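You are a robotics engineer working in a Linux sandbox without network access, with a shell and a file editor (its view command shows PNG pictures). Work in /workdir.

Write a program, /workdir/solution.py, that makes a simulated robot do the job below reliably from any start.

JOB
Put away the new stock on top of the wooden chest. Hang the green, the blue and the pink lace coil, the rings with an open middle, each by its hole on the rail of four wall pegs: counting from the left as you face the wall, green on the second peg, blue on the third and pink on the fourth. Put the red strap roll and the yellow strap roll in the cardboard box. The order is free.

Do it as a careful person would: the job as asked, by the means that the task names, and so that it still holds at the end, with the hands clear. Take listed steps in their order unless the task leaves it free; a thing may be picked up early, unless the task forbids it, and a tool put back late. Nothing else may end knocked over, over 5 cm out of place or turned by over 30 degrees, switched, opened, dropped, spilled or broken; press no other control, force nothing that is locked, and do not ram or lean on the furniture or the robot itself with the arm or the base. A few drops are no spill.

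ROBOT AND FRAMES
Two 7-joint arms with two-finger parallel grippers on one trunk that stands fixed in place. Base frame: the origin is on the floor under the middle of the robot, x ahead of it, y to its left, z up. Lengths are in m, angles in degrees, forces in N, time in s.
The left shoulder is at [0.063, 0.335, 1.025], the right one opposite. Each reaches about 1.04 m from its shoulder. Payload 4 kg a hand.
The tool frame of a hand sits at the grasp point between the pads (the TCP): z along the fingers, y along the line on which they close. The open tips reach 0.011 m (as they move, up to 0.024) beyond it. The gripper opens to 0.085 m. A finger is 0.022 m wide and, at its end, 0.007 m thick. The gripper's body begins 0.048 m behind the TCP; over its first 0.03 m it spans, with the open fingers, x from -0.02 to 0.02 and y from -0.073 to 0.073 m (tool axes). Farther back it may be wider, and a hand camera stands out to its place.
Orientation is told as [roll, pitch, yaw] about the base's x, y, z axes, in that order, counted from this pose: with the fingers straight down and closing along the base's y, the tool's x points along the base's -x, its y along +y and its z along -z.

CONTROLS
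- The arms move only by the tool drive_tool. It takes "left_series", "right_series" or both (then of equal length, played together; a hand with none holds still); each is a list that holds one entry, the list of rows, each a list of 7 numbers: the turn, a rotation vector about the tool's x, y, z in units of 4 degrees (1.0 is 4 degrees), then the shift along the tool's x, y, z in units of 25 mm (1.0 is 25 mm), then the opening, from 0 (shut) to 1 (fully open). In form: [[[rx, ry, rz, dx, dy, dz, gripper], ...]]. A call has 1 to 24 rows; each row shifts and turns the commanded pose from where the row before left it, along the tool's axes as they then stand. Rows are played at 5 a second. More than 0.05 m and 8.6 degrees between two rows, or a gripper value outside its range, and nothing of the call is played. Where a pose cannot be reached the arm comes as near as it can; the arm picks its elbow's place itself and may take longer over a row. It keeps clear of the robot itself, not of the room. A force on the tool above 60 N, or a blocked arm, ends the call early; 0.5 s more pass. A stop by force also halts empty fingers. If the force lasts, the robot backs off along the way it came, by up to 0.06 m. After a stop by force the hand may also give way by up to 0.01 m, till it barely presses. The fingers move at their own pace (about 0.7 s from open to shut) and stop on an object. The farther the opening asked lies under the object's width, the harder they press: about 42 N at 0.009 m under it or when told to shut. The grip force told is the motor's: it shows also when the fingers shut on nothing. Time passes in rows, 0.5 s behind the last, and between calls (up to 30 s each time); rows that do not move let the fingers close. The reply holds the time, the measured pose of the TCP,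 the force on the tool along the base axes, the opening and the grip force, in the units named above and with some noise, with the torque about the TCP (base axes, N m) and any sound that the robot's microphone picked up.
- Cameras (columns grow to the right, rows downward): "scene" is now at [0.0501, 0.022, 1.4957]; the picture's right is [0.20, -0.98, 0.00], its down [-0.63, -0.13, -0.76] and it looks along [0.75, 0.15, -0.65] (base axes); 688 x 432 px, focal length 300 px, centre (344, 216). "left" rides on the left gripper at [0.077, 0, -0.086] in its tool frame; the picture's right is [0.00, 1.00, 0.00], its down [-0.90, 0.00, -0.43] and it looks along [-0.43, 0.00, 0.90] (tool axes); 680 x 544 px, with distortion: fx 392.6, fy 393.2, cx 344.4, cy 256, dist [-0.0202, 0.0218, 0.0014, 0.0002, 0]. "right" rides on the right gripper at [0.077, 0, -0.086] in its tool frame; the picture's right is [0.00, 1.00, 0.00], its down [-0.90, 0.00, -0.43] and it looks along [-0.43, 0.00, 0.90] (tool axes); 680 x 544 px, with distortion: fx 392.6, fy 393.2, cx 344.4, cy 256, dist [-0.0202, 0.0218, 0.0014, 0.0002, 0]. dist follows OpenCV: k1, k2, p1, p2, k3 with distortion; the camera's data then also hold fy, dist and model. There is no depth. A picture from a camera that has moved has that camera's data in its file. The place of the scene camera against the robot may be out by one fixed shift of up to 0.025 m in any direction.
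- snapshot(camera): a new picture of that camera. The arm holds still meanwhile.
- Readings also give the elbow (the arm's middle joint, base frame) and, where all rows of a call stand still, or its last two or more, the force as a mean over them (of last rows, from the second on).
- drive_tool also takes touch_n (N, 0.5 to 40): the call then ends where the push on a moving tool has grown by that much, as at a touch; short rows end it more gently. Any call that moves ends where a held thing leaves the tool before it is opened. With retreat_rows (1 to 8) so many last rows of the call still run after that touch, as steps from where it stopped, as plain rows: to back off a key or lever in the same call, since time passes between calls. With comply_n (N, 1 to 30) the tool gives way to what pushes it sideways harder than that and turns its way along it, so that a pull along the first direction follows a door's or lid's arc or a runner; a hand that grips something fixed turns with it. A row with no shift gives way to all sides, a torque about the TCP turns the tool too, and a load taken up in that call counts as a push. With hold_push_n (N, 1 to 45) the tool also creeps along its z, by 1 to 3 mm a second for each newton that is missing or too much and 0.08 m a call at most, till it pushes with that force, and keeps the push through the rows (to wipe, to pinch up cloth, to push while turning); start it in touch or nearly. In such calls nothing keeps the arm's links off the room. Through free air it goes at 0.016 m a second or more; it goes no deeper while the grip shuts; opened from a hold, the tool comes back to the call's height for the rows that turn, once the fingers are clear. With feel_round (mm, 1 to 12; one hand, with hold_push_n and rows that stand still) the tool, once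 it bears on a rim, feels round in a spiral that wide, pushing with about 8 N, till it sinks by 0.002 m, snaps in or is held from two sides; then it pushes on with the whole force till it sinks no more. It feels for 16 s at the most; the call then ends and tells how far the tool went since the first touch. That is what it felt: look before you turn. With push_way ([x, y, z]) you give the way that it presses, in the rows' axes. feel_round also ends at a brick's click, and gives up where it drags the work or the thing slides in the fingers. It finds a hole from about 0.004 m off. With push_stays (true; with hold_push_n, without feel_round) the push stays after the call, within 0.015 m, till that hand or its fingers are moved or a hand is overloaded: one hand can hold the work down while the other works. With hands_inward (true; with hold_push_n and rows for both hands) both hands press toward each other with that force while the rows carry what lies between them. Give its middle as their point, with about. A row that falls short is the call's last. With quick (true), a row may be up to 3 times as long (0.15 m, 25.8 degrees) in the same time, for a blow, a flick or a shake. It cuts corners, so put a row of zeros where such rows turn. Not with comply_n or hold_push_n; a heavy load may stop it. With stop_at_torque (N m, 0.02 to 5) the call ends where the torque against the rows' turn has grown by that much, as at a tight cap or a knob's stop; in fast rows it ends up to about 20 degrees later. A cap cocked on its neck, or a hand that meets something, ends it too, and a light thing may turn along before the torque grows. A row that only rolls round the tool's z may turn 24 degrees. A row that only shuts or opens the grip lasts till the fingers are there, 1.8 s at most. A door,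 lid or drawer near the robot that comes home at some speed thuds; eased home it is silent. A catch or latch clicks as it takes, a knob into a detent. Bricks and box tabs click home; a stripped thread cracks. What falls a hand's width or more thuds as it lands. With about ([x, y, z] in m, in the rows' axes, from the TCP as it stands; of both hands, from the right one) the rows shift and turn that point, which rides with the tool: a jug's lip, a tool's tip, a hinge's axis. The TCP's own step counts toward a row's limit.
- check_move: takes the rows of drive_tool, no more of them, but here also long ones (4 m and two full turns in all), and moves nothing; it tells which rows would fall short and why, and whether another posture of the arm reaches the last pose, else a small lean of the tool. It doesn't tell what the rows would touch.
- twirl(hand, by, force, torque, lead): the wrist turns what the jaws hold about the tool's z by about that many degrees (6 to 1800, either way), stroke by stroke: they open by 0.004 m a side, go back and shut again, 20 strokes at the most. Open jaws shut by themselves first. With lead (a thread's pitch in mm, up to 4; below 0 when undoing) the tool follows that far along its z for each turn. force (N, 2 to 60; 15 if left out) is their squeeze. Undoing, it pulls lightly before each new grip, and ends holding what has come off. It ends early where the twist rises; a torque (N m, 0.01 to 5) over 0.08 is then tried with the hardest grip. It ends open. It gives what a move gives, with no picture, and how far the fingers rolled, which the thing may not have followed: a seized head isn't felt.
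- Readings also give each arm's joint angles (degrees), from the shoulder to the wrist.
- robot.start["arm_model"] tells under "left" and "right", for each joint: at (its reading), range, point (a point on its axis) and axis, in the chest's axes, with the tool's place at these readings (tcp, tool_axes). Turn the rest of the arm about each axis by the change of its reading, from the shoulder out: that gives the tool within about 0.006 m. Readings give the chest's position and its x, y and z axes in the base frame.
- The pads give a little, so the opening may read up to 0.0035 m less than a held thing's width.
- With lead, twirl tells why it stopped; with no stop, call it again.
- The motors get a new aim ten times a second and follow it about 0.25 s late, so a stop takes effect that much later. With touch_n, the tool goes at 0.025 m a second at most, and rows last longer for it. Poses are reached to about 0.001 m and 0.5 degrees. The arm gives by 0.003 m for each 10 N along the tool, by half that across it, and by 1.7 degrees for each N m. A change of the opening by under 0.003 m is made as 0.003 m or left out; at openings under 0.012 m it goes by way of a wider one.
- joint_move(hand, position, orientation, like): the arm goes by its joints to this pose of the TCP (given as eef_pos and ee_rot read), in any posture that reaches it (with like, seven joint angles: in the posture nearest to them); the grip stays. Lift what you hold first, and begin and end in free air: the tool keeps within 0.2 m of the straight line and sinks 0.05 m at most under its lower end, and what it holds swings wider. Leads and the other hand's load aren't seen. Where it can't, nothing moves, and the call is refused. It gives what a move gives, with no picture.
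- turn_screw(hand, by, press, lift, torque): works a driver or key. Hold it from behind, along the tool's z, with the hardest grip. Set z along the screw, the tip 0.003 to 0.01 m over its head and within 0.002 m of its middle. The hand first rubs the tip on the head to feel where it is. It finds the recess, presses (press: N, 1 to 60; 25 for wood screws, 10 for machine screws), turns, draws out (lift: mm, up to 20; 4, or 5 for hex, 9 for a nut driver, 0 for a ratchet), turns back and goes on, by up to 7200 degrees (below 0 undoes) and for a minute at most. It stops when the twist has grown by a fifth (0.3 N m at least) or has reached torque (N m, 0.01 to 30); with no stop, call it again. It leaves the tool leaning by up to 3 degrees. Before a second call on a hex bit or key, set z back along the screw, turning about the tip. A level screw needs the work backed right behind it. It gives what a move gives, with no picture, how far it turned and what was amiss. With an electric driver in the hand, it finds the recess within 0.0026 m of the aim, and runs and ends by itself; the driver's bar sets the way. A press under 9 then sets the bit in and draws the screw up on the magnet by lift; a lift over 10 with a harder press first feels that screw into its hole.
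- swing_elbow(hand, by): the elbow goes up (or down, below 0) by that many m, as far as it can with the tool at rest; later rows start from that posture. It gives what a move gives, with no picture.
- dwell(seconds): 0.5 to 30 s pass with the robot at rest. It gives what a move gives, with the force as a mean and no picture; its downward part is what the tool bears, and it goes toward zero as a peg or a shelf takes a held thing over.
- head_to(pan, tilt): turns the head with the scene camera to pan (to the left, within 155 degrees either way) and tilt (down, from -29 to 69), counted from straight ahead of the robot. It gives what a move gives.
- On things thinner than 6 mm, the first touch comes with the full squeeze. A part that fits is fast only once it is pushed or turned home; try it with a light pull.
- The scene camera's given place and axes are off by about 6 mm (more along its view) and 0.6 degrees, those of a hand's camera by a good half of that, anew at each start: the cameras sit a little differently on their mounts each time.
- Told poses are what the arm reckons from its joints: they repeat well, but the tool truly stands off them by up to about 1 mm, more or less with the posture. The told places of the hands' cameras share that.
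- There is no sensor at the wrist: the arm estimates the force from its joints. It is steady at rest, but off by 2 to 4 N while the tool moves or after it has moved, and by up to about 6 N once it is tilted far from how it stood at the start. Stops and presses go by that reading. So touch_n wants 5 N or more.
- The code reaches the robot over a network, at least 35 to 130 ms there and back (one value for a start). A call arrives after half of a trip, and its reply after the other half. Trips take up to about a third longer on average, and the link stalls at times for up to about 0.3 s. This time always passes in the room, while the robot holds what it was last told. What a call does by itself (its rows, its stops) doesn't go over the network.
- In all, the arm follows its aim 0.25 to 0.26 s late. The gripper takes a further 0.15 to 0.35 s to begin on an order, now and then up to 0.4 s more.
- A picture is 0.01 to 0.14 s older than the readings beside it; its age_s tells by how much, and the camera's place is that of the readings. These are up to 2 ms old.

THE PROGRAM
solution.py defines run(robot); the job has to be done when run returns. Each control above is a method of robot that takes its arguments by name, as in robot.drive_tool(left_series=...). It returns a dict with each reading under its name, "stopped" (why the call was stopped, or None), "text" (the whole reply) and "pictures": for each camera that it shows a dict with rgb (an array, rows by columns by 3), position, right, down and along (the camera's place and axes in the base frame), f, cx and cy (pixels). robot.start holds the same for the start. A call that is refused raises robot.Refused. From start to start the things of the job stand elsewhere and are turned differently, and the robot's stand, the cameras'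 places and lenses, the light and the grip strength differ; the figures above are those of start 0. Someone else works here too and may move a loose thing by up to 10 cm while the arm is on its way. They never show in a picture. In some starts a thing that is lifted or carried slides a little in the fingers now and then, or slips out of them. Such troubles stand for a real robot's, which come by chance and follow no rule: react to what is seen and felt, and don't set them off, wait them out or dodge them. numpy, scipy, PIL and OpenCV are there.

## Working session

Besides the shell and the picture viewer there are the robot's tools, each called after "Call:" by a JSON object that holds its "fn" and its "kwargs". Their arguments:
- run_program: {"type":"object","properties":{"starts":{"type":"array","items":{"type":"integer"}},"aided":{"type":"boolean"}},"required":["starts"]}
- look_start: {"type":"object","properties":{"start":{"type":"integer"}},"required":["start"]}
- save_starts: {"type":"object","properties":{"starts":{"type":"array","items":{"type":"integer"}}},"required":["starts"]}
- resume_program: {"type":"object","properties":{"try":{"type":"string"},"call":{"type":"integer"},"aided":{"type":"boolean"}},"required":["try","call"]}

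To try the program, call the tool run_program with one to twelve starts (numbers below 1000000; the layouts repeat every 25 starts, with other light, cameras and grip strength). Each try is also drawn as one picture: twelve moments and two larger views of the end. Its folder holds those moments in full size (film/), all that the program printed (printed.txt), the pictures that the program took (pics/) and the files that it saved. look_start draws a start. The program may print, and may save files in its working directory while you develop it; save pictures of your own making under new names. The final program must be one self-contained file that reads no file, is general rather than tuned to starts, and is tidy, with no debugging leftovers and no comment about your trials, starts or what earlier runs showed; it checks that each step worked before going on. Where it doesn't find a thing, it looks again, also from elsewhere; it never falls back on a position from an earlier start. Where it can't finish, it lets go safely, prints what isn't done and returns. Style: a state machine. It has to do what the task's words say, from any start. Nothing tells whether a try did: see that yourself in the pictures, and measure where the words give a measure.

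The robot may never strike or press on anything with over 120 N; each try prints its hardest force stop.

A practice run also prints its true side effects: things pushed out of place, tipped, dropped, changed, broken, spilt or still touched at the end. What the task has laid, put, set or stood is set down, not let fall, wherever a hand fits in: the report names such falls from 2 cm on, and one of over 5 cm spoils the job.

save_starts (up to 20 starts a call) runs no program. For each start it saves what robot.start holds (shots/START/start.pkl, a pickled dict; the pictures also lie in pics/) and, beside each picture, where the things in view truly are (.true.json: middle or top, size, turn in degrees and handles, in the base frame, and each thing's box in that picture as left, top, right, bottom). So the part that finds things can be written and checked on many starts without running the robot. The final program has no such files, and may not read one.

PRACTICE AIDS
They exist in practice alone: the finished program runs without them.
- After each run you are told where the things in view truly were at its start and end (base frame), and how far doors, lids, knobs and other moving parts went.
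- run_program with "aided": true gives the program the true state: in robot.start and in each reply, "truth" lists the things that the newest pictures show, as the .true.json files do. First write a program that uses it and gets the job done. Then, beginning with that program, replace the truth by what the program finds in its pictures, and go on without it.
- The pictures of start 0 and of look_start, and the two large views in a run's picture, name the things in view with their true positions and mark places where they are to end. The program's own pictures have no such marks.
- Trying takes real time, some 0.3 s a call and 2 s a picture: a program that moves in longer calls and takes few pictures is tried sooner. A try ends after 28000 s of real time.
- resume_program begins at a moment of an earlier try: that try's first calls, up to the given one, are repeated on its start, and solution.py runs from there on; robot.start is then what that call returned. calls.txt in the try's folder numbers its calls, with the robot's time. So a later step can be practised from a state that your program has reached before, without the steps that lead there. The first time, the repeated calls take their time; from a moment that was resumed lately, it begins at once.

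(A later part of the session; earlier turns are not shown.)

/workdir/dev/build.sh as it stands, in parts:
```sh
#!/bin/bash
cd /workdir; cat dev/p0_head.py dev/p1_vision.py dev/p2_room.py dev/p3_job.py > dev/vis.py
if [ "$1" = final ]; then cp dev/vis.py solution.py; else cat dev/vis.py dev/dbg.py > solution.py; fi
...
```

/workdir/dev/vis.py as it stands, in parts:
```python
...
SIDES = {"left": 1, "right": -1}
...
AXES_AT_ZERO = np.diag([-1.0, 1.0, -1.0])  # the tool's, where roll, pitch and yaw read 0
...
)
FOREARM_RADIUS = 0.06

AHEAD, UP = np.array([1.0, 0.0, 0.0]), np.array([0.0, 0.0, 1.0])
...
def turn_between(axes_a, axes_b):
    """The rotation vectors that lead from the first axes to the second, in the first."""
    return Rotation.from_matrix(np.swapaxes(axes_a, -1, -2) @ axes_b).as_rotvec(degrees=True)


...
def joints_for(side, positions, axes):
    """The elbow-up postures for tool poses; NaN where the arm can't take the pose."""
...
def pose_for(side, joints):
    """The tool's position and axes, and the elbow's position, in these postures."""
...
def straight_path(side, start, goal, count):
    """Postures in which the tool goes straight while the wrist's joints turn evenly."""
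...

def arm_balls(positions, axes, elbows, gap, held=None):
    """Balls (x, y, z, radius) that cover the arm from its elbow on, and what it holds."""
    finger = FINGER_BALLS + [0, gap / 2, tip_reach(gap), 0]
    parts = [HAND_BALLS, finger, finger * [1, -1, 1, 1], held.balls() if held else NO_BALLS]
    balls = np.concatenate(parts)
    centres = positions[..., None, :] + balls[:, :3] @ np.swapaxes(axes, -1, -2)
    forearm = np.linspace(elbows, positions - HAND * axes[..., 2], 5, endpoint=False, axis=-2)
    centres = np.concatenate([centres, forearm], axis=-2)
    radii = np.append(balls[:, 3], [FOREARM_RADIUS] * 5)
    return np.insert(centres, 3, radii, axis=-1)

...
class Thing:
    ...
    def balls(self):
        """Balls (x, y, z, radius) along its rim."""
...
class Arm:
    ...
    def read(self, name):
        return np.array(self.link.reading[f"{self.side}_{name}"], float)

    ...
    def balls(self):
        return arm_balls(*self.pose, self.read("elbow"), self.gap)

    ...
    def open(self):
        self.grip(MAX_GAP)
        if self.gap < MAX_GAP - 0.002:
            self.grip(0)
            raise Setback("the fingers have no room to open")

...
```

```bash
cd /workdir; cat dev/p1_vision.py; cat dev/lg.py; ls runs | tail -30
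```

```text
# ------------------------------------------------------------------ pictures


def disc(size):
    return cv2.getStructuringElement(cv2.MORPH_ELLIPSE, (size, size))


def opened(mask, size):
    """The mask without its parts that are narrower than size pixels."""
    return cv2.morphologyEx(mask.astype(np.uint8), cv2.MORPH_OPEN, disc(size)) > 0


def grown(mask, size):
    return cv2.dilate(mask.astype(np.uint8), disc(size)) > 0


def components(mask, min_area):
    """The largest connected parts of a mask, in order of size."""
    count, index, stats, _ = cv2.connectedComponentsWithStats(mask.astype(np.uint8))
    order = sorted(range(1, count), key=lambda i: -stats[i, cv2.CC_STAT_AREA])
    return [index == i for i in order[:8] if stats[i, cv2.CC_STAT_AREA] >= min_area]


def pixels_of(mask):
    return np.argwhere(mask)[:, ::-1]


def hull_of(mask):
    return cv2.convexHull(pixels_of(mask).astype(np.int32)).reshape(-1, 2)


def log_colour(rgb):
    """Per pixel: the tint, which shade and exposure leave alone, and the log brightness."""
    log = cv2.GaussianBlur(np.log(rgb.astype(np.float32) + 4), (0, 0), 0.9)
    return log[..., :2] - log[..., 1:], log.mean(axis=2)


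def wood_tint(rgb):
    """The wood's tint in this camera, from a picture that shows the chest and the grey room."""
    tints = log_colour(rgb)[0].reshape(-1, 2)
    edges = np.linspace(-0.8, 0.8, 161)
    counts = cv2.GaussianBlur(np.histogram2d(*tints.T, bins=(edges, edges))[0], (0, 0), 2.5)
    to_grey = np.round(-100 * np.array(TINTS["grey"][1])).astype(int)
    paired = counts * np.roll(counts, to_grey, axis=(0, 1))
    wood = edges[list(np.unravel_index(paired.argmax(), paired.shape))]
    for _ in range(5):
        wood = np.median(tints[np.linalg.norm(tints - wood, axis=1) < 0.07], axis=0)
    return wood


def tint_distance(tints, pale, deep):
    """How far tints lie from the range between two others."""
    span = np.subtract(deep, pale)
    shares = np.clip((tints - pale) @ span / (span @ span), 0, 1)
    return np.linalg.norm(tints - pale - shares[..., None] * span, axis=-1)


@dataclass
class Blob:
    """A patch of one colour in a picture, with the part of its outline that nothing hides."""

    origin: np.ndarray
    ray: np.ndarray
    pixel: float  # the angle that one pixel spans (radians)
    outline: np.ndarray  # for the box, rays along it; else the normals of planes that touch it
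    whole: float  # that part's share
    area: int  # in pixels

    def grain(self, point):
        """How long a pixel is at a point."""
        return self.pixel * np.linalg.norm(point - self.origin)

    def leeway(self, point):
        """How far the outline may be out at a point."""
        return 0.003 + 1.5 * self.grain(point)


class Camera:
    """The pinhole model of one picture; shift corrects the told place, along the camera's axes."""

    def __init__(self, picture, shift=(0.0, 0.0, 0.0)):
        told = np.column_stack([picture[key] for key in ("right", "down", "along")])
        self.axes = Rotation.from_matrix(told).as_matrix()
        self.origin = picture["position"] + self.axes @ shift
        self.focal = np.array([picture["f"], picture.get("fy", picture["f"])])
        self.centre = np.array([picture["cx"], picture["cy"]])
        self.pixel = 1 / picture["f"]
        self.dist = np.array(picture.get("dist", np.zeros(5)), float)

    def flat(self, pixels):
        """Pixels as points on the plane one unit ahead of the lens."""
        bent = ((pixels - self.centre) / self.focal).reshape(-1, 1, 2)
        return cv2.undistortPoints(bent, np.eye(3), self.dist).reshape(-1, 2)

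    def rays(self, pixels):
        flat = self.flat(pixels)
        return unit(np.column_stack([flat, np.ones(len(flat))]) @ self.axes.T)

    def pixels(self, local):
        """Pixels of points that are given in the camera's own frame."""
        x, y = local[..., 0] / local[..., 2], local[..., 1] / local[..., 2]
        k1, k2, p1, p2, k3 = self.dist
        r2 = x * x + y * y
        radial = 1 + r2 * (k1 + r2 * (k2 + r2 * k3))
        u = x * radial + 2 * p1 * x * y + p2 * (r2 + 2 * x * x)
        v = y * radial + 2 * p2 * x * y + p1 * (r2 + 2 * y * y)
        return np.stack([u, v], axis=-1) * self.focal + self.centre


def finger_shift(picture):
    """The error in a hand camera's told place, found from the edges of its open finger pads."""
    half, inner, tip = FINGER_HALF_WIDTH, MAX_GAP / 2, tip_reach(MAX_GAP)
    ends = np.array(  # each edge runs with its brighter side on the right
        [
            [[0.010, inner + 0.006, tip - 0.0026], [0.010, inner + 0.001, tip - 0.0026]],
            [[0.004, inner, tip], [-0.004, inner, tip]],
            [[-half, inner, tip - 0.008], [-half, inner, tip - 0.034]],
            [[half, inner + 0.0013, tip - 0.034], [half, inner + 0.0013, tip - 0.008]],
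            [[half, inner + 0.006, tip - 0.037], [half, inner + 0.002, tip - 0.037]],
        ]
    )
    ends = np.concatenate([ends, ends[:, ::-1] * [1, -1, 1]])
    local = (np.linspace(ends[:, 0], ends[:, 1], 8, axis=1) - CAMERA_IN_TOOL) @ CAMERA_AXES
    camera, brightness = Camera(picture), log_colour(picture["rgb"])[1]
    brighter = unit(np.diff(camera.pixels(local[:, [0, -1]]), axis=1))[..., ::-1] * [-1, 1]
    shift = np.zeros(3)
    for span, count, width in ((0.014, 21, 3.0), (0.002, 11, 1.5), (0.0004, 7, 1.5)):
        shifts = shift + grid(*[np.linspace(-span, span, count)] * 3)
        spots = camera.pixels(local - shifts[:, None, None])
        bright, dark = (
            map_coordinates(brightness, (spots + sign * width * brighter).T[::-1], order=1).T
            for sign in (1, -1)
        )
        shift = shifts[np.tanh(bright - dark).sum(axis=(1, 2)).argmax()]
    return shift


class View(Camera):
    """A picture whose pixels are sorted by colour; arms are balls that may hide things."""

    def __init__(self, picture, shift, wood, arms):
        super().__init__(picture, shift)
        tints = log_colour(picture["rgb"])[0] - wood
        self.distance = {name: tint_distance(tints, *ends) for name, ends in TINTS.items()}
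        self.nearest = np.min(list(self.distance.values()), axis=0)
        self.cores = {name: opened(self.has(name, 0.15), 3) for name in ROUND}
        self.arms = arms

    def has(self, name, within):
        return (self.distance[name] <= self.nearest) & (self.distance[name] < within)

    def hidden(self, rays, screens=NO_BALLS):
        """Which rays run into an arm, or into one of these further balls."""
        balls = np.concatenate([self.arms, screens])
        centres, radii = balls[:, :3] - self.origin, balls[:, 3]
        squares, along = np.sum(centres**2, axis=1), rays @ centres.T
        hit = (along > 0) & (squares - along**2 < (radii + 0.002) ** 2) & (squares > radii**2)
        return hit.any(axis=1)

    def covered(self, *names):
        """Where the frame, or a thing of another colour than these, may cut an outline short."""
        covered = np.any([core for name, core in self.cores.items() if name not in names], axis=0)
        covered[[0, -1], :] = covered[:, [0, -1]] = True
        return grown(covered, 7)

    def blobs(self, name, screens=NO_BALLS):
        """The patches that may be a thing, largest first."""
        if name == "box":
            bare = grown(opened(self.has("wood", 0.12) | self.has("grey", 0.2), 3), 9)
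            masks = components(opened(self.has(name, 0.12), 5), 150)
            return [self.straight_blob(mask, self.covered() | ~bare) for mask in masks]
        blobs = self.round_blobs([name], screens)
        if name == "red":  # in a sheen, much of it passes for pink
            blobs += self.round_blobs(["red", "pink"], screens)
        return blobs

    def round_blobs(self, names, screens):
        """The patches of these colours that have a fair share of the first."""
        vivid = np.min([self.distance[plain] for plain in ("wood", "grey", "box")], axis=0)
        half_way = np.minimum(cv2.dilate(vivid, disc(7)) / 2, 0.24)
        tinted = np.any([self.distance[name] < vivid for name in names], 0) & (vivid > half_way)
        core, covered = np.any([self.cores[name] for name in names], 0), self.covered(*names)
        masks = [patch & tinted for patch in components(grown(core, 7), 90)]
        masks = [mask for mask in masks if 3 * self.cores[names[0]][mask].sum() > core[mask].sum()]
        return [self.round_blob(mask, covered, screens) for mask in masks]

    def straight_blob(self, mask, covered):
        border = cv2.polylines(np.zeros(mask.shape, np.uint8), [hull_of(mask)], True, 1)
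        spots = pixels_of(border)[::3]
        rays = self.rays(spots)
        free = (grown(mask, 5) & ~covered)[spots[:, 1], spots[:, 0]] & ~self.hidden(rays)
        middle = unit(rays.mean(axis=0))
        return Blob(self.origin, middle, self.pixel, rays[free], free.mean(), mask.sum())

    def round_blob(self, mask, covered, screens):
        hull, ways = hull_of(mask), compass(48)[:, :2]
        extents = self.flat(hull) @ ways.T
        spots = hull[extents.argmax(axis=0)]
        rays = self.rays(spots)
        free = ~covered[spots[:, 1], spots[:, 0]] & ~self.hidden(rays, screens)
        normals = unit(np.column_stack([ways, -extents.max(axis=0)]) @ self.axes.T)
        middle = unit(rays.mean(axis=0))
        return Blob(self.origin, middle, self.pixel, normals[free], free.mean(), mask.sum())

    def chest_back(self, top):
        """The middle of the rear edge of the chest's top, which lies at the wall."""
        chest = components(opened(self.has("wood", 0.12), 3), 2000)
        if not chest:
            raise Setback("the chest is not in view")
        columns = np.flatnonzero(chest[0].any(axis=0))
        edge = np.column_stack([columns, chest[0][:, columns].argmax(axis=0)])
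        points = on_plane(self.origin, self.rays(edge), UP * top)
        return np.median(points[points[:, 0] > np.percentile(points[:, 0], 60) - 0.03], axis=0)

    def rail_mask(self, back):
        """The rail with its pegs: the wood on the wall above the chest's rear edge."""
        wooden = opened(self.distance["wood"] < self.distance["grey"], 3)
        points = on_plane(self.origin, self.rays(pixels_of(wooden)), back, AHEAD)
        _, left, height = (points - back).T
        wooden[wooden] = (height > 0.09) & (np.abs(left) < CHEST_WIDTH / 2 + 0.1)
        parts = components(wooden, 500)
        if not parts:
            raise Setback("the rail is not in view")
        return parts[0]

    def rail_middle(self, top):
        back = self.chest_back(top)
        points = on_plane(self.origin, self.rays(pixels_of(self.rail_mask(back))), back, AHEAD)
        return np.percentile(points, (2, 98), axis=0).mean(axis=0)

    def true_origin(self, things):
        """Where the lens really is, going by things whose places are known."""
        centres, rays = [], []
        for thing in things:
            blobs = [] if thing.name == "box" else self.blobs(thing.name)
            if blobs:
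                centres.append(thing.centre)
                rays.append(max(blobs, key=lambda blob: blob.ray @ (thing.centre - self.origin)).ray)
        origin = crossing(centres, rays, 0.008) if len(rays) > 2 else None
        if origin is None or np.linalg.norm(origin - self.origin) > 0.07:
            raise Setback("the head's picture doesn't match the hands'")
        return origin

    def peg_rays(self, back):
        """Rays to the tips of the pegs, in a view from above where they stand out of the rail."""
        rail = self.rail_mask(back)
        board = grown(opened(rail, 23), 5)
        outside = cv2.distanceTransform((~board).astype(np.uint8), cv2.DIST_L2, 5)
        inside = cv2.distanceTransform(rail.astype(np.uint8), cv2.DIST_L2, 5)
        rays = []
        for peg in components(rail & ~board, 60):
            spots, lengths, radius = pixels_of(peg), outside[peg], inside[peg].max()
            if lengths.max() > 2 * radius and not (peg[:, [0, -1]].any() or peg[[0, -1]].any()):
                rays.append(self.rays(spots[lengths > lengths.max() - 1.6 * radius].mean(axis=0))[0])
        return [ray for ray in rays if not self.hidden(ray[None])[0]]


def top_height(views):
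    """The height of the chest's top, from the things on it that several views show."""
    heights = []
    for name in ROUND:
        blobs = [blob for view in views for blob in view.blobs(name)[:1] if blob.whole > 0.8]
        centre = crossing([blob.origin for blob in blobs], [blob.ray for blob in blobs], 0.006)
        if centre is not None:
            heights.append(centre[2] - (RIDGE if name in PEG_OF else SHAPES[name][2]))
    for lowest in sorted(heights):
        alike = [height for height in heights if lowest <= height < lowest + 0.006]
        if len(alike) > 1:
            return np.mean(alike)
    raise Setback("the things on the chest are not clearly seen")


# -------------------------------------------------------------------- things


@dataclass
class Thing:
    """A thing of known shape at a pose; its z axis points from its underside to its top."""

    name: str
    centre: np.ndarray
    axes: np.ndarray
    misfit: float = 0.0  # the mean gap between its outline and that in the picture
    doubt: float = 0.0  # how far its told place may be out

    @property
    def half(self):
        return np.array(SHAPES[self.name])

    @property
    def lean(self):
        return np.degrees(np.arccos(min(1.0, abs(self.axes[2, 2]))))

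    def local(self, points):
        return (points - self.centre) @ self.axes

    def in_tool(self, position, axes):
        return Thing(self.name, (self.centre - position) @ axes, axes.T @ self.axes)

    def in_base(self, position, axes):
        return Thing(self.name, position + axes @ self.centre, axes @ self.axes)

    def balls(self):
        """Balls (x, y, z, radius) along its rim."""
        if self.name == "box":
            ways = compass(160)
            rim, radius = (ways / np.abs(ways).max(axis=1, keepdims=True) + UP) * self.half, 0.006
        else:
            rim, radius = compass(15) * (self.half - self.half[2]), self.half[2]
        return np.column_stack([self.centre + rim @ self.axes.T, np.full(len(rim), radius)])

    def extent(self, directions):
        """How far it reaches from its centre along unit directions."""
        length, width, height = self.half
        if self.name == "box":
            return np.abs(directions @ self.axes) @ self.half
        x, y, z = np.moveaxis(directions @ self.axes, -1, 0)[..., None]
        insets, levels = COIL_SIDE.T if self.name in PEG_OF else (0, np.array([0, 2 * height]))
        reach = np.hypot(x * (length - insets), y * (width - insets)) + z * (levels - height)
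        return reach.max(axis=-1)

    def offset(self, other):
        """How far its outline lies from that of another pose of it."""
        ways = compass(24)
        shift = ways @ (self.centre - other.centre)
        return np.abs(shift + self.extent(ways) - other.extent(ways)).max()

    def overhang(self, blob):
        """How far it stands out beyond each part of a blob's outline."""
        if self.name != "box":
            return blob.outline @ (self.centre - blob.origin) + self.extent(blob.outline)
        normals = unit(np.cross(blob.outline[:, None], self.axes.T))
        return (self.extent(normals) - np.abs(normals @ (self.centre - blob.origin))).min(axis=1)

    def explains(self, blob):
        """Whether it would show as this blob, but for the errors of the cameras."""
        return np.abs(self.overhang(blob)).mean() < blob.leeway(self.centre)

    def covers(self, blob):
        """Whether the blob is only a part of it."""
        return (self.overhang(blob) > -blob.leeway(self.centre)).all()

    def fitted(self, blob, shifts, turns, frame=np.eye(3)):
        """The nearby pose whose outline best matches a blob's, or None if none does.

        shifts and turns tell by how much it may move along and about the axes of frame.
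        """
        pixel = blob.grain(self.centre)
        if len(blob.outline) < 10 or blob.area * pixel**2 < 0.5 * np.prod(self.half[:2]):
            return None
        scale = np.array([*shifts, *np.radians(turns), 0.5])  # the last is the blur, in pixels

        def moved(x):
            shift, rotation = (x * scale)[:6].reshape(2, 3) @ frame.T
            axes = Rotation.from_rotvec(rotation).as_matrix() @ self.axes
            return Thing(self.name, self.centre + shift, axes)

        def gaps(x):
            return moved(x).overhang(blob) - pixel * (1 + x[6] * scale[6])

        x = np.zeros(7)
        for noise in (0.03, 0.02, 0.01, 0.005, 0.003, 0.002, 0.0015, 0.0015, 0.0015):
            gap = gaps(x)
            slopes = np.column_stack([(gaps(x + 1e-3 * step) - gap) / 1e-3 for step in np.eye(7)])
            weighted = slopes.T / (noise**2 + gap**2)
            covariance = np.linalg.inv(weighted @ slopes + np.eye(7))
            x = x - covariance @ (weighted @ gap + x)
        strain = 0.0002 * np.maximum(np.abs(x) - 2, 0).sum()
        misfit = np.minimum(np.abs(gaps(x)), 0.006).mean() + strain
        if misfit > (0.0008 + pixel if self.name == "box" else MISFIT):
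            return None
        spread = np.linalg.norm((np.sqrt(covariance.diagonal()) * scale)[:2])
        doubt = 4 * pixel / blob.whole + spread + 2 * misfit
        return replace(moved(x), misfit=misfit, doubt=doubt)


def lying(name, blob, floor, last):
    """Poses in which a thing that lies flat at the height floor would show as this blob."""
    length, width, height = SHAPES[name]
    centre = on_plane(blob.origin, blob.ray, UP * (floor + height))
    yaws = [0] if length == width else range(0, 180, 45)
    flips = [0, 180] if name in PEG_OF else [0]
    guesses = [Thing(name, centre, turn("z", y) @ turn("x", flip)) for y, flip in grid(yaws, flips)]
    guesses += [last] if last and name == "box" else []
    return [pose for g in guesses if (pose := g.fitted(blob, (0.05, 0.05, 0.001), (0, 0, 40)))]


def propped(name, blob, floor, last):
    """Likewise for a thing that leans on something, lies on something or stands on edge."""
    centre = on_plane(blob.origin, blob.ray, UP * (floor + 0.03))
    poses = [(0, 0), (0, 180), *grid((0, 90, 180, 270), (35, 145)), *grid(range(0, 360, 60), [90])]
    guesses = [Thing(name, centre, turn("z", way) @ turn("y", lean)) for way, lean in poses]
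    guesses += [last] if last else []
    return [pose for g in guesses if (pose := g.fitted(blob, (0.05, 0.05, 0.01), (30, 30, 40)))]
import sys,re
# compact view of a run's log: lg.py run [from] [to] [-v]
run=sys.argv[1]; a=int(sys.argv[2]) if len(sys.argv)>2 else 0; b=int(sys.argv[3]) if len(sys.argv)>3 else 10**9; v='-v' in sys.argv
n=0; tgt=None
for l in open(f'/workdir/runs/{run}/log.txt'):
    m=re.match(r'  #(\d+)',l)
    if m: n=int(m[1])
    if l.startswith('=='): tgt=l.split()[2]
    if not a<=n<=b: continue
    if not v:
        if 'seen' in l[:12] and not(('seen '+str(tgt)) in l or (tgt in('red','yellow') and 'seen box' in l)): continue
        if m and 'snapshot' in l: l='  #%d snap %s\n'%(n,l.split("'")[-2])
        elif m and ' joint ' in l and 'stopped' not in l: continue
        l=re.sub(r' rpy \[.*?\] q \[.*?\]','',l)
    print(re.sub(r' +',' ',l.rstrip())[:200])
008_start2
008_start3
008_start4
008_start5
008_start6
008_start7
008_start8
008_start9
009_start4
010_start4
011_start4
012_start4
013_start0
013_start5
014_start0
015_start0
016_start1
016_start27
016_start28
016_start31
016_start32
016_start33
017_start1
017_start28
017_start31
017_start34
017_start35
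017_start36
018_start50
018_start57
```

```bash
cd /workdir/dev; cat > t_sw.py <<'EOF'
import re,glob,sys,numpy as np
from vis import *
np.set_printoptions(precision=0,suppress=True,linewidth=200)
for f in sorted(glob.glob('../runs/%s*/log.txt'%sys.argv[1])):
    last={}; t0=0
    for l in open(f):
        m=re.match(r'  #(\d+) ([\d.]+) (\w+) ([lr]) p (\[.*?\]) rpy (\[.*?\]) q (\[.*?\]) F \[.*?\] gap ([\d.]+)(.*)',l)
        if not m: continue
        side={'l':'left','r':'right'}[m[4]]; p=np.array(eval(m[5])); A=Rotation.from_euler('xyz',eval(m[6]),degrees=True).as_matrix()@AXES_AT_ZERO; q=np.array(eval(m[7]),float)
        if m[3]=='swing':
            g=joints_for(side,p,A); e=lambda q:pose_for(side,q)[2][1]*SIDES[side]*1e3
            print(f[8:-8],m[1],side[0],'dt %.1f'%(float(m[2])-t0),last[side],'->',q,'elbow y %.0f -> %.0f plan %.0f'%(e(last[side]),e(q),e(g)),m[9])
        last[side]=q; t0=float(m[2])
EOF
python3 t_sw.py '01[678]'
```

```text
016_start1 21 r dt 1.6 [ 18.  58. -38.  33.  32.  93. -38.] -> [ 23.  56. -18.  33.  15.  91. -33.] elbow y 220 -> 194 plan 168  
016_start1 39 l dt 1.5 [-35.  22. -28. 104. -19.  35.  62.] -> [-21.  20.  -9. 105. -31.  39.  73.] elbow y 420 -> 382 plan 365  
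016_start1 56 l dt 1.2 [ 35.  35.  32.  91.  26.  40. -81.] -> [ 29.  33.  22.  91.  35.  43. -88.] elbow y 192 -> 219 plan 271  
016_start1 87 l dt 1.1 [ 59.  29.  37. 101. -49. -28.  22.] -> [ 55.  28.  31. 101. -51. -31.  26.] elbow y 155 -> 168 plan 227  
016_start1 107 r dt 2.9 [ 75.  41.  66.  99. -28. -15. -11.] -> [ 47.  28.  17.  98. -56. -35.  36.] elbow y 63 -> 186 plan 218  
016_start27 30 r dt 0.9 [-39. -14. -26. 107.  -9.  75.  14.] -> [-39. -14. -27. 107.  -9.  75.  13.] elbow y 266 -> 266 plan 329  
016_start27 49 l dt 1.3 [-13.  41. -26.  74.   6.  40.  22.] -> [ -9.  39. -18.  74.  -2.  40.  28.] elbow y 392 -> 371 plan 327  
016_start27 83 l dt 2.6 [ 64.  42.  59.  92. -22. -14. -15.] -> [ 44.  33.  24.  92. -51. -28.  30.] elbow y 77 -> 171 plan 220  
016_start27 103 r dt 2.8 [ 63.  42.  56.  90. -36. -13.   0.] -> [ 36.  33.   7.  89. -57. -34.  42.] elbow y 79 -> 195 plan 210  
016_start28 72 r dt 2.2 [ 55.  46.  52.  80. -39. -10.   2.] -> [ 42.  39.  24.  79. -59. -22.  37.] elbow y 82 -> 153 plan 205  
016_start31 87 l dt 3.1 [ 69.  47.  65.  87. -31.  -8. -12.] -> [ 43.  34.  15.  86. -63. -32.  45.] elbow y 43 -> 170 plan 195  
016_start31 97 l dt 0.8 [ 31. -15.  21. 108.   7.  76. -11.] -> [ 31. -15.  21. 108.   7.  76. -11.] elbow y 386 -> 386 plan 332  
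016_start31 108 r dt 1.5 [ 55.  35.  45.  95. -31. -20.   2.] -> [ 45.  32.  29.  94. -42. -25.  20.] elbow y 132 -> 172 plan 236  
016_start31 116 r dt 0.9 [ 31. -15.  22. 108.   7.  75. -10.] -> [ 31. -15.  22. 108.   7.  75. -10.] elbow y 386 -> 386 plan 330  
016_start31 166 l dt 1.5 [ 58.  57.  35.  55.  21.  76. -98.] -> [  50.   55.   13.   54.   38.   81. -107.] elbow y 31 -> 66 plan 84  
016_start31 174 l dt 2.8 [ 57.  32.  25. 106.  42.  -7. -56.] -> [ 49.  31.  14. 105.  -4.  -5.  -6.] elbow y 143 -> 166 plan 191  
016_start32 80 l dt 1.2 [  9.  37. -22.  73.  14.  72.  43.] -> [ 14.  36. -13.  73.   8.  71.  47.] elbow y 290 -> 270 plan 240  
016_start32 106 r dt 1.8 [ 60.  38.  47.  90. -48. -18.  15.] -> [ 46.  33.  23.  89. -57. -28.  35.] elbow y 106 -> 165 plan 211  
016_start33 72 l dt 2.8 [ 77.  44.  68.  96. -40. -11.  -3.] -> [ 50.  30.  19.  95. -62. -36.  40.] elbow y 45 -> 169 plan 199  
016_start33 90 r dt 2.7 [ 70.  37.  64. 103. -15. -19. -19.] -> [ 46.  26.  23. 103. -44. -32.  25.] elbow y 92 -> 197 plan 242  
016_start33 103 r dt 1.8 [ 40. -17.  28. 109.  10.  75. -14.] -> [ 14. -14.  10. 109.   3.  74.  -4.] elbow y 409 -> 355 plan 330  
016_start33 114 r dt 1.2 [ 57.  28.  40. 103. -39. -27.  14.] -> [ 50.  26.  29. 103. -43. -30.  22.] elbow y 164 -> 189 plan 241  
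016_start33 139 r dt 1.7 [-70. -21. -43. 107. -20.  80.  30.] -> [-43. -15. -29. 107. -10.  76.  16.] elbow y 188 -> 256 plan 329  
017_start1 21 r dt 1.6 [ 18.  58. -38.  32.  32.  94. -38.] -> [ 23.  55. -17.  33.  14.  91. -32.] elbow y 220 -> 195 plan 168  
017_start1 40 l dt 1.3 [  31.   45.   41.   70.    0.   83. -109.] -> [  25.   42.   28.   70.    8.   83. -116.] elbow y 177 -> 211 plan 276  
017_start1 60 l dt 1.1 [ 36.  36.  35.  91.  23.  40. -77.] -> [ 33.  35.  29.  91.  28.  41. -82.] elbow y 185 -> 199 plan 271  
017_start1 79 l dt 1.8 [ 61.  31.  42. 101. -46. -26.  18.] -> [ 41.  27.  12. 100. -53. -37.  35.] elbow y 140 -> 205 plan 226  
017_start1 98 r dt 2.8 [ 74.  41.  65.  99. -29. -15. -10.] -> [ 47.  29.  19.  98. -55. -35.  35.] elbow y 65 -> 181 plan 216  
017_start1 107 r dt 0.8 [ 33. -15.  23. 108.   8.  75. -11.] -> [ 33. -15.  23. 108.   8.  75. -11.] elbow y 389 -> 389 plan 331  
017_start28 90 l dt 2.3 [ 55.  45.  53.  82. -25. -11. -11.] -> [ 41.  38.  26.  81. -52. -21.  30.] elbow y 86 -> 160 plan 215  
017_start28 109 r dt 1.8 [ 53.  44.  46.  80. -47. -13.  14.] -> [ 41.  39.  23.  79. -58. -24.  37.] elbow y 97 -> 156 plan 204  
017_start28 118 r dt 0.9 [ 31. -15.  21. 109.   8.  75. -11.] -> [ 31. -15.  21. 109.   8.  75. -11.] elbow y 386 -> 386 plan 332  
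017_start31 39 l dt 2.1 [-22.  39. -42.  79.   8.  60.  59.] -> [ -1.  32.  -3.  80. -19.  62.  80.] elbow y 429 -> 334 plan 326  
017_start31 75 l dt 3.2 [ 70.  48.  67.  87. -24.  -7. -21.] -> [ 51.  36.  28.  86. -63. -27.  39.] elbow y 36 -> 138 plan 194  
017_start31 96 r dt 1.9 [ 58.  37.  52.  95. -25. -19.  -6.] -> [ 44.  31.  27.  95. -43. -27.  22.] elbow y 115 -> 179 plan 236  
017_start34 29 r dt 0.8 [-38. -15. -26. 107.  -8.  75.  13.] -> [-38. -14. -26. 107.  -8.  75.  13.] elbow y 263 -> 267 plan 330  
017_start34 52 l dt 1.7 [-21.  56. -35.  42.   2.  92. 102.] -> [-14.  53. -13.  43. -14.  93. 111.] elbow y 455 -> 411 plan 391  
017_start34 87 l dt 2.2 [ 62.  41.  56.  92. -27. -15.  -8.] -> [ 47.  33.  29.  91. -50. -25.  27.] elbow y 86 -> 162 plan 220  
017_start34 106 r dt 2.9 [ 66.  45.  63.  90. -24. -11. -17.] -> [ 46.  34.  23.  89. -57. -28.  35.] elbow y 58 -> 161 plan 209  
017_start35 74 l dt 2.4 [ 54.  45.  51.  82. -33. -11.  -2.] -> [ 36.  38.  17.  81. -56. -25.  38.] elbow y 89 -> 178 plan 214  
017_start35 93 r dt 2.8 [ 57.  48.  57.  80. -27.  -9. -12.] -> [ 41.  40.  23.  79. -58. -23.  37.] elbow y 68 -> 153 plan 203  
017_start35 102 r dt 0.9 [ 32. -15.  22. 108.   8.  76. -10.] -> [ 32. -15.  22. 108.   7.  76. -10.] elbow y 388 -> 388 plan 331  
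017_start36 29 r dt 0.9 [-41. -15. -28. 107.  -9.  76.  14.] -> [-41. -14. -28. 107.  -9.  76.  13.] elbow y 259 -> 263 plan 330  
017_start36 104 l dt 1.2 [ 49.  34.  31.  92. -50. -25.  25.] -> [ 43.  32.  21.  91. -52. -29.  32.] elbow y 152 -> 178 plan 220  
017_start36 125 r dt 1.5 [ 55.  36.  39.  90. -50. -21.  22.] -> [ 43.  33.  18.  89. -55. -30.  36.] elbow y 127 -> 174 plan 210  
018_start50 71 l dt 1.7 [-12.  57. -31.  43.  -1.  71.  68.] -> [ -4.  54.  -6.  43. -24.  74.  77.] elbow y 403 -> 354 plan 344  
018_start50 170 r dt 1.6 [  8.  61. -23.  81.  -5. -88.  29.] -> [ 18.  58.  -6.  82. -14. -86.  18.] elbow y 279 -> 220 plan 195  
018_start57 29 r dt 1.0 [-35. -15. -24. 108.  -8.  75.  12.] -> [-35. -14. -25. 108.  -8.  75.  11.] elbow y 268 -> 272 plan 331  
018_start57 162 r dt 1.2 [ 41.  56.  21.  89. -34. -82.   4.] -> [ 38.  56.  14.  89. -31. -85.   8.] elbow y 101 -> 115 plan 159  
```

```bash
cd /workdir; grep -h -i "refus" runs/*/printed.txt runs/*/log.txt 2>/dev/null | cut -c1-400 | sort | uniq -c | sort -rn | head -20; grep -l " joint " runs/*/log.txt | head -30; grep -h "joint_move" runs/*/calls.txt | head -20 | cut -c1-300
```

```text
      2 refused [0.672, -0.09, 1.18] 0 82 it found no way there; nothing moved
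      2 Refused: it found no way there; nothing moved
      1 refused [0.672, 0.09, 1.18] 0 82 it found no way there; nothing moved
      1 refused [0.672, -0.09, 1.18] -10 82 it found no way there; nothing moved
      1 refused [0.672, -0.05, 1.18] 0 82 it found no way there; nothing moved
      1 Refused: row 1 steps farther than a row can; nothing moved
      1 HANG: joint_move was refused: it found no way there; nothing moved
      1 !! SETBACK HANG joint_move was refused: it found no way there; nothing moved
runs/010_start4/log.txt
runs/011_start4/log.txt
runs/012_start4/log.txt
1 8.1 s joint_move
2 16.2 s joint_move
5 20.2 s joint_move
14 37.2 s joint_move
26 57.5 s joint_move
27 59.9 s joint_move
1 8.1 s joint_move
2 16.2 s joint_move
5 20.2 s joint_move
14 37.2 s joint_move
26 57.5 s joint_move
27 59.9 s joint_move
37 76.8 s joint_move
38 79.5 s joint_move
39 85.8 s joint_move
40 92.0 s joint_move
41 93.1 s joint_move
42 99.4 s joint_move
43 105.5 s joint_move
44 107.3 s joint_move
```

```bash
cd /workdir; python3 dev/lg.py 018_start50 28 56 -v | cut -c1-220
```

```text
 #28 64.3 drive r p [0.3297, -0.3288, 1.1002] rpy [0.2, 10.2, 179.8] q [-15, -13, -11, 108, -3, 74, 4] F [1.8, 0.2, -0.7] gap 0.0851
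 #29 snapshot {'camera': 'scene'}
 seen box [0.7726 0.2627 0.8842] yaw 64 lean 0 mf 0.9 dbt 8.3 (kept) | true [0.773, 0.263, 0.885] yaw 64 tilt 0 err [-0.4 -0.3 -0.8]
 seen red [0.9059 0.0245 0.8687] yaw 0 lean 0 mf 0.6 dbt 10.0 (kept) | true [0.902, 0.023, 0.869] yaw 165 tilt 0 err [ 3.9 1.5 -0.3]
 seen yellow [ 0.9281 -0.1058 0.8686] yaw 180 lean 0 mf 0.5 dbt 9.4 (kept) | true [0.924, -0.106, 0.869] yaw 122 tilt 0 err [ 4.1 0.2 -0.4]
 seen green [0.583 0.129 0.8707] yaw 93 lean 0 mf 0.3 dbt 7.9 (kept) | true [0.582, 0.129, 0.871] yaw 93 tilt 0 err [ 1. -0. -0.3]
 seen blue [ 0.6609 -0.0499 0.8706] yaw 76 lean 0 mf 0.4 dbt 7.2 (kept) | true [0.66, -0.05, 0.871] yaw 81 tilt 0 err [ 0.9 0.1 -0.4]
 seen pink [ 0.5931 -0.2358 0.8705] yaw 8 lean 0 mf 0.7 dbt 5.2 (kept) | true [0.591, -0.234, 0.871] yaw 8 tilt 0 err [ 2.1 -1.8 -0.5]
 seen purple [ 0.7575 -0.26 0.8657] yaw 180 lean 0 mf 0.3 dbt 7.3 (kept) | true [0.591, -0.234, 0.871] yaw 8 tilt 0 err [166.5 -26. -5.3]
== CHOOSE None call 29
== AIM red call 29
 plan drag cost 4.8 left [0.8989 0.0263 0.9033] heading -15 tilt 40 pull [-0.12 0. 0. ] direct True (0.1s)
 #30 70.1 drive l p [0.8988, 0.0261, 0.9831] rpy [0.0, 39.8, 164.8] q [20, 65, -3, 21, 8, 53, -8] F [2.6, -0.1, 0.7] gap 0.0851
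 #31 snapshot {'camera': 'left'}
 seen red [0.9015 0.0232 0.869 ] yaw 180 lean 0 mf 0.3 dbt 3.5 * | true [0.902, 0.023, 0.869] yaw 165 tilt 0 err [-0.5 0.2 0. ]
 seen yellow [ 0.924 -0.1069 0.8684] yaw 180 lean 0 mf 0.5 dbt 4.5 * | true [0.924, -0.106, 0.869] yaw 122 tilt 0 err [-0. -0.9 -0.6]
 plan drag cost 4.4 left [0.8946 0.025 0.9037] heading -15 tilt 40 pull [-0.12 0. 0. ] direct True (0.1s)
 #32 71.7 drive l p [0.8942, 0.0249, 0.9837] rpy [-0.2, 40.3, 165.1] q [21, 63, -3, 26, 9, 50, -9] F [1.8, -0.3, 0.7] gap 0.0851
 #33 snapshot {'camera': 'left'}
 seen red [0.9019 0.0235 0.8691] yaw 0 lean 0 mf 0.3 dbt 3.4 * | true [0.902, 0.023, 0.869] yaw 165 tilt 0 err [-0.1 0.5 0.1]
 seen yellow [ 0.9246 -0.1067 0.8684] yaw 0 lean 0 mf 0.5 dbt 4.5 * | true [0.924, -0.106, 0.869] yaw 122 tilt 0 err [ 0.6 -0.7 -0.6]
== DRAG red call 33
 #34 74.4 drive l p [0.8943, 0.0253, 0.984] rpy [-0.1, 40.4, 165.2] q [20, 63, -3, 26, 9, 50, -9] F [1.6, 0.6, 1.5] gap 0.0
 #35 77.4 drive l p [0.8951, 0.0252, 0.9336] rpy [-0.1, 40.3, 165.2] q [20, 64, -2, 33, 9, 42, -11] F [1.3, -1.2, 1.0] gap 0.0
 #36 82.8 drive l p [0.8952, 0.0256, 0.9079] rpy [-0.1, 40.3, 165.2] q [20, 65, -2, 35, 9, 39, -11] F [1.8, 0.2, -0.3] gap 0.0
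 #37 85.8 drive l p [0.8952, 0.0253, 0.9027] rpy [-0.1, 40.3, 165.2] q [21, 65, -2, 36, 9, 38, -11] F [2.2, -0.8, 2.0] gap 0.0 stopped in row 13 (left hand): the force on the tool changed by as much a
 #38 88.0 drive l p [0.8948, 0.0252, 0.9026] rpy [-0.2, 40.8, 165.2] q [21, 64, -1, 37, 9, 37, -12] F [0.4, -0.1, 7.1] gap 0.0
!! SETBACK DRAG the red one was not felt
== RECOVER red call 38
 #39 89.2 drive l p [0.8944, 0.0245, 0.9524] rpy [-0.1, 40.3, 165.2] q [21, 63, -2, 31, 9, 45, -10] F [2.9, -0.5, 1.0] gap 0.0
 #40 91.4 drive l p [0.8942, 0.0249, 0.953] rpy [-0.1, 40.3, 165.2] q [21, 63, -2, 31, 9, 45, -10] F [3.1, -0.4, 0.2] gap 0.0851
== SURVEY red call 40
 #41 95.8 drive l p [0.3307, 0.3309, 1.0998] rpy [-0.1, 10.3, 179.9] q [1, -13, 1, 108, 0, 74, 0] F [0.7, -1.1, -0.5] gap 0.0851
 #42 snapshot {'camera': 'scene'}
 seen box [0.7726 0.2627 0.8842] yaw 64 lean 0 mf 0.9 dbt 8.3 (kept) | true [0.773, 0.263, 0.885] yaw 64 tilt 0 err [-0.4 -0.3 -0.8]
 seen red [0.906 0.025 0.8687] yaw 0 lean 0 mf 0.6 dbt 17.2 * | true [0.901, 0.023, 0.869] yaw 166 tilt 0 err [ 5. 2. -0.3]
 seen yellow [ 0.9246 -0.1067 0.8684] yaw 0 lean 0 mf 0.5 dbt 4.5 (kept) | true [0.924, -0.106, 0.869] yaw 122 tilt 0 err [ 0.6 -0.7 -0.6]
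 seen green [0.583 0.129 0.8707] yaw 93 lean 0 mf 0.3 dbt 7.9 (kept) | true [0.582, 0.129, 0.871] yaw 93 tilt 0 err [ 1. -0. -0.3]
 seen blue [ 0.6609 -0.0499 0.8706] yaw 76 lean 0 mf 0.4 dbt 7.2 (kept) | true [0.66, -0.05, 0.871] yaw 81 tilt 0 err [ 0.9 0.1 -0.4]
 seen pink [ 0.5931 -0.2358 0.8705] yaw 8 lean 0 mf 0.7 dbt 5.2 (kept) | true [0.591, -0.234, 0.871] yaw 8 tilt 0 err [ 2.1 -1.8 -0.5]
 seen purple [ 0.7575 -0.26 0.8657] yaw 180 lean 0 mf 0.3 dbt 7.3 (kept) | true [0.591, -0.234, 0.871] yaw 8 tilt 0 err [166.5 -26. -5.3]
== CHOOSE red call 42
== AIM red call 42
 plan grasp cost 6.9 left [0.9048 0.0254 0.8821] heading -20 tilt 40 pull None direct True (0.6s)
 #43 102.0 drive l p [0.9042, 0.0247, 0.9595] rpy [0.2, 39.5, 160.4] q [19, 66, -3, 21, 4, 51, -1] F [2.0, 1.0, 1.8] gap 0.0851
 #44 snapshot {'camera': 'left'}
 seen red [0.901 0.0229 0.869 ] yaw 180 lean 0 mf 0.3 dbt 3.2 * | true [0.901, 0.023, 0.869] yaw 166 tilt 0 err [-0. -0.1 -0. ]
 seen yellow [ 0.924 -0.1066 0.8682] yaw 0 lean 0 mf 0.6 dbt 4.5 * | true [0.924, -0.106, 0.869] yaw 122 tilt 0 err [-0. -0.6 -0.8]
 plan grasp cost 4.5 left [0.8998 0.0233 0.8821] heading -20 tilt 40 pull None direct True (0.5s)
 #45 104.2 drive l p [0.8996, 0.0237, 0.9617] rpy [0.0, 40.1, 159.7] q [19, 64, -4, 26, 4, 48, 0] F [2.9, -0.3, -0.5] gap 0.0851
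 #46 snapshot {'camera': 'left'}
 seen red [0.9011 0.0229 0.869 ] yaw 0 lean 0 mf 0.3 dbt 3.3 * | true [0.901, 0.023, 0.869] yaw 166 tilt 0 err [ 0.1 -0.1 0. ]
 seen yellow [ 0.9245 -0.1068 0.8683] yaw 180 lean 0 mf 0.6 dbt 4.4 * | true [0.924, -0.106, 0.869] yaw 122 tilt 0 err [ 0.5 -0.8 -0.7]
== GRASP red call 46
 #47 108.8 drive l p [0.8998, 0.0235, 0.8825] rpy [0.0, 40.1, 159.7] q [18, 67, -3, 35, 4, 37, -1] F [2.0, -1.0, -0.2] gap 0.0851
 #48 snapshot {'camera': 'left'}
 in hand [-0.0085 0.0001 0.012 ] level tilt 40 yaw 154 | true [0.901, 0.023, 0.869] yaw 166 tilt 0 err [-0.1 -0. -1.1]
 #49 111.0 drive l p [0.8999, 0.0234, 0.883] rpy [0.0, 40.1, 159.7] q [18, 67, -3, 35, 4, 37, -1] F [1.9, -0.9, -0.3] gap 0.0744
 #50 113.1 drive l p [0.9, 0.0238, 0.9624] rpy [0.0, 40.1, 160.2] q [19, 64, -3, 26, 4, 49, -1] F [0.1, 0.6, 0.7] gap 0.0744
== BOX red call 50
 plan boxing cost 1.7 [0.7768 0.2168 0.8858] heading -56 tilt 40 pull None direct True (0.3s)
 #51 115.8 drive l p [0.7805, 0.2024, 0.9676] rpy [-0.6, 39.4, 124.2] q [-17, 52, -34, 60, -7, 48, 59] F [2.5, -2.8, 4.4] gap 0.0744 stopped in row 8 (left hand): the arm was blocked (upper arm on som
!! SETBACK BOX stopped in row 8 (left hand): the arm was blocked (upper arm on something outside); the commanded pose is now the measured one
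== RECOVER red call 51
 #52 117.0 drive l p [0.781, 0.2068, 0.9639] rpy [-0.6, 38.8, 124.7] q [-17, 52, -33, 60, -6, 48, 59] F [0.7, 2.1, 1.2] gap 0.0744
== RELAY red call 52
 plan relay cost 1.7 [ 0.8005 -0.0096 0.8833] heading -30 tilt 40 pull None direct True (0.2s)
 #53 119.3 drive l p [0.8002, -0.0093, 0.9651] rpy [0.4, 40.3, 150.1] q [19, 49, -6, 59, -1, 31, 8] F [1.3, 0.4, 1.2] gap 0.0744
 #54 snapshot {'camera': 'left'}
 seen yellow [ 0.9241 -0.106 0.8683] yaw 180 lean 0 mf 0.5 dbt 4.4 * | true [0.924, -0.106, 0.869] yaw 122 tilt 0 err [ 0.1 0. -0.7]
 plan relay cost 1.6 [ 0.8005 -0.0096 0.8833] heading -30 tilt 40 pull None direct True (0.3s)
 #55 123.9 drive l p [0.7994, -0.0093, 0.8899] rpy [0.4, 40.3, 150.0] q [19, 53, -6, 64, -1, 21, 9] F [2.3, 0.8, 1.7] gap 0.0744
 #56 127.9 drive l p [0.8004, -0.0095, 0.8831] rpy [0.0, 40.6, 149.8] q [19, 54, -6, 65, -1, 20, 9] F [1.3, 1.3, 2.4] gap 0.0744 stopped in row 17 (left hand): the force on the tool changed by as much
```

```bash
cd /workdir/dev; mkdir -p old/v6; cp p?_*.py old/v6/; python3 - <<'EOF'
import re
def sub(f,a,b):
    s=open(f).read(); assert s.count(a)==1,(f,a,s.count(a)); open(f,'w').write(s.replace(a,b))
sub('p0_head.py','''def arm_balls(''','''def elbows_along(side, joints, positions, axes):
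    """Where the elbow goes when the tool takes these poses with the least motion of the joints."""
    elbows = []
    for position, goal in zip(positions, axes):
        for _ in range(3):
            places, frames, nudged = pose_for(side, joints + np.eye(8, 7, -1))
            errors = np.column_stack([position - places, np.radians(turn_between(frames, goal))])
            joints = joints + np.linalg.lstsq((errors[0] - errors[1:]).T, errors[0], rcond=0.005)[0]
        elbows.append(nudged[0])
    return np.array(elbows)


def arm_balls(''')
sub('p0_head.py','''    radii = np.append(balls[:, 3], [FOREARM_RADIUS] * 5)''','''    radii = np.append(balls[:, 3], FOREARM_RADII)''')
sub('p0_head.py','''FOREARM_RADIUS = 0.06
''','''FOREARM_RADII = (0.075, 0.06, 0.06, 0.06, 0.06)  # from the elbow on
''')
EOF
cat p0_head.py p1_vision.py p2_room.py p3_job.py > vis.py
cat > t_drift2.py <<'EOF'
from t_drift import *
import time
E=[]; t=time.time()
for run,n,side,q0,p,A,q1 in M:
    g=joints_for(side,p,A)
    if np.isnan(g).any(): continue
    P,B,el=pose_for(side,straight_path(side,q0,g,20)[1:])
    s=elbows_along(side,q0,P,B)[:,1]*SIDES[side]*1e3; e=lambda q:pose_for(side,q)[2][1]*SIDES[side]*1e3
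    pl=el[:,1]*SIDES[side]*1e3
    E.append((e(q1)-e(g),s[-1]-e(g),(s-np.maximum(pl,350)).max(),s.max(),pl.max()))
    if E[-1][2]>30 or abs(E[-1][0]-E[-1][1])>30: print(run,n,side[0],q0,'->',q1,'elbow out: real %.0f sim %.0f, over %.0f max %.0f plan max %.0f'%E[-1])
E=np.array(E); print(len(E),(time.time()-t)/len(E),np.std(E[:,0]-E[:,1]),(E[:,2]>30).sum())
EOF
python3 t_drift2.py
```

```text
016_start1 38 l [ 6. 51. -6. 48. -4. 50. 18.] -> [-35.  22. -28. 104. -19.  35.  62.] elbow out: real 55 sim 50, over 50 max 415 plan max 366
016_start1 96 l [ 54.  29.  29. 103. -47. -35.  23.] -> [-10. -13.  -7. 109.  -2.  73.   3.] elbow out: real -16 sim 40, over 29 max 379 plan max 353
016_start27 48 l [ 31.  61.  -7.  29.  14.  60. -17.] -> [-13.  41. -26.  74.   6.  40.  22.] elbow out: real 65 sim 59, over 36 max 386 plan max 327
016_start27 92 l [ 44.  33.  23.  93. -48. -29.  27.] -> [ 25. -15.  18. 109.   6.  74.  -9.] elbow out: real 45 sim 52, over 36 max 386 plan max 342
016_start28 79 r [ 42.  40.  24.  80. -57. -23.  35.] -> [ 27. -15.  19. 109.   6.  74.  -9.] elbow out: real 50 sim 64, over 43 max 393 plan max 338
016_start31 115 r [ 44.  32.  28.  95. -41. -27.  19.] -> [ 31. -15.  22. 108.   7.  75. -10.] elbow out: real 56 sim 50, over 33 max 383 plan max 343
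016_start31 180 l [ 51.  31.  16. 105.  -5.  -5.  -5.] -> [ 28. -15.  20. 109.   6.  74.  -9.] elbow out: real 52 sim 56, over 35 max 385 plan max 349
016_start32 95 l [ 45.  33.  24.  93. -48. -29.  27.] -> [ 26. -15.  19. 109.   6.  75.  -8.] elbow out: real 48 sim 52, over 35 max 385 plan max 343
016_start32 113 r [ 45.  34.  22.  91. -54. -30.  32.] -> [ 27. -15.  19. 109.   6.  75. -10.] elbow out: real 49 sim 51, over 36 max 386 plan max 342
016_start33 102 r [ 42.  46.  26.  55. -19.  79.   9.] -> [ 40. -17.  28. 109.  10.  75. -14.] elbow out: real 80 sim 86, over 65 max 415 plan max 335
016_start33 121 r [ 49.  27.  28. 104. -41. -32.  20.] -> [ 17. -14.  12. 109.   3.  74.  -5.] elbow out: real 30 sim 42, over 30 max 380 plan max 350
016_start33 138 r [  3.  20.  -5. 113. -14. -36.  12.] -> [-70. -21. -43. 107. -20.  80.  30.] elbow out: real -140 sim -11, over -19 max 331 plan max 330
017_start28 72 l [ 21.  48.  -4.  56.  10.  46. -13.] -> [-15.  56. -21.  36.   0.  63.  36.] elbow out: real 34 sim 38, over 38 max 425 plan max 387
017_start28 98 l [ 41.  39.  26.  82. -52. -22.  30.] -> [ 27. -15.  19. 109.   6.  74.  -9.] elbow out: real 50 sim 64, over 43 max 393 plan max 338
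017_start28 117 r [ 41.  40.  22.  80. -56. -24.  35.] -> [ 31. -15.  21. 109.   8.  75. -11.] elbow out: real 55 sim 61, over 42 max 392 plan max 338
017_start28 140 l [ 30.  -5.  17. 106.   5.  24.  -4.] -> [ 26. -15.  19. 109.   6.  74.  -7.] elbow out: real 49 sim 46, over 32 max 382 plan max 361
017_start31 38 l [ 40.  58.  -7.  31.  18.  74. -35.] -> [-22.  39. -42.  79.   8.  60.  59.] elbow out: real 103 sim 90, over 66 max 416 plan max 326
017_start31 85 l [ 49.  38.  22.  90. -52. -37.  28.] -> [ 12. -14.   9. 109.   2.  73.  -3.] elbow out: real 22 sim 50, over 35 max 385 plan max 345
017_start31 104 r [ 43.  32.  26.  96. -41. -28.  20.] -> [ 23. -14.  17. 108.   5.  75.  -7.] elbow out: real 40 sim 49, over 31 max 381 plan max 342
017_start34 49 l [ 21.  57.  -4.  37.   8.  56. -10.] -> [-16.  64. -34.  25.   3. 109. 116.] elbow out: real 41 sim 44, over 44 max 437 plan max 393
017_start34 69 l [ 17.  43.  -2.  62.   7.  55. -17.] -> [-13.  46. -17.  57.   1.  60.  31.] elbow out: real 38 sim 40, over 40 max 400 plan max 360
017_start34 95 l [ 46.  34.  27.  93. -47. -28.  24.] -> [ 28. -15.  20. 108.   7.  75.  -9.] elbow out: real 51 sim 54, over 37 max 387 plan max 343
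017_start34 114 r [ 46.  35.  23.  90. -55. -30.  33.] -> [ 21. -14.  15. 108.   4.  75.  -6.] elbow out: real 38 sim 53, over 36 max 386 plan max 341
017_start35 82 l [ 37.  38.  17.  82. -54. -26.  36.] -> [ 29. -15.  20. 109.   7.  75. -10.] elbow out: real 52 sim 54, over 36 max 386 plan max 336
017_start35 101 r [ 40.  40.  21.  80. -56. -25.  36.] -> [ 32. -15.  22. 108.   8.  76. -10.] elbow out: real 58 sim 59, over 40 max 390 plan max 337
017_start35 124 l [ 31.  -5.  18. 105.   6.  24.  -5.] -> [ 27. -15.  19. 109.   6.  74.  -8.] elbow out: real 50 sim 49, over 35 max 385 plan max 363
017_start36 133 r [ 42.  34.  18.  90. -53. -30.  33.] -> [ 28. -15.  19. 109.   7.  75. -10.] elbow out: real 49 sim 49, over 34 max 384 plan max 340
018_start50 70 l [ 26.  56.  -2.  38.   8.  55. -14.] -> [-12.  57. -31.  43.  -1.  71.  68.] elbow out: real 59 sim 60, over 55 max 405 plan max 345
018_start57 173 r [ -5. -13.  -4. 108.  -1.  74.   1.] -> [ -3.  18.  -3. 128.  35. -18. -23.] elbow out: real 7 sim -24, over -18 max 332 plan max 340
358 0.03894175564110612 9.97066758455442 26
```

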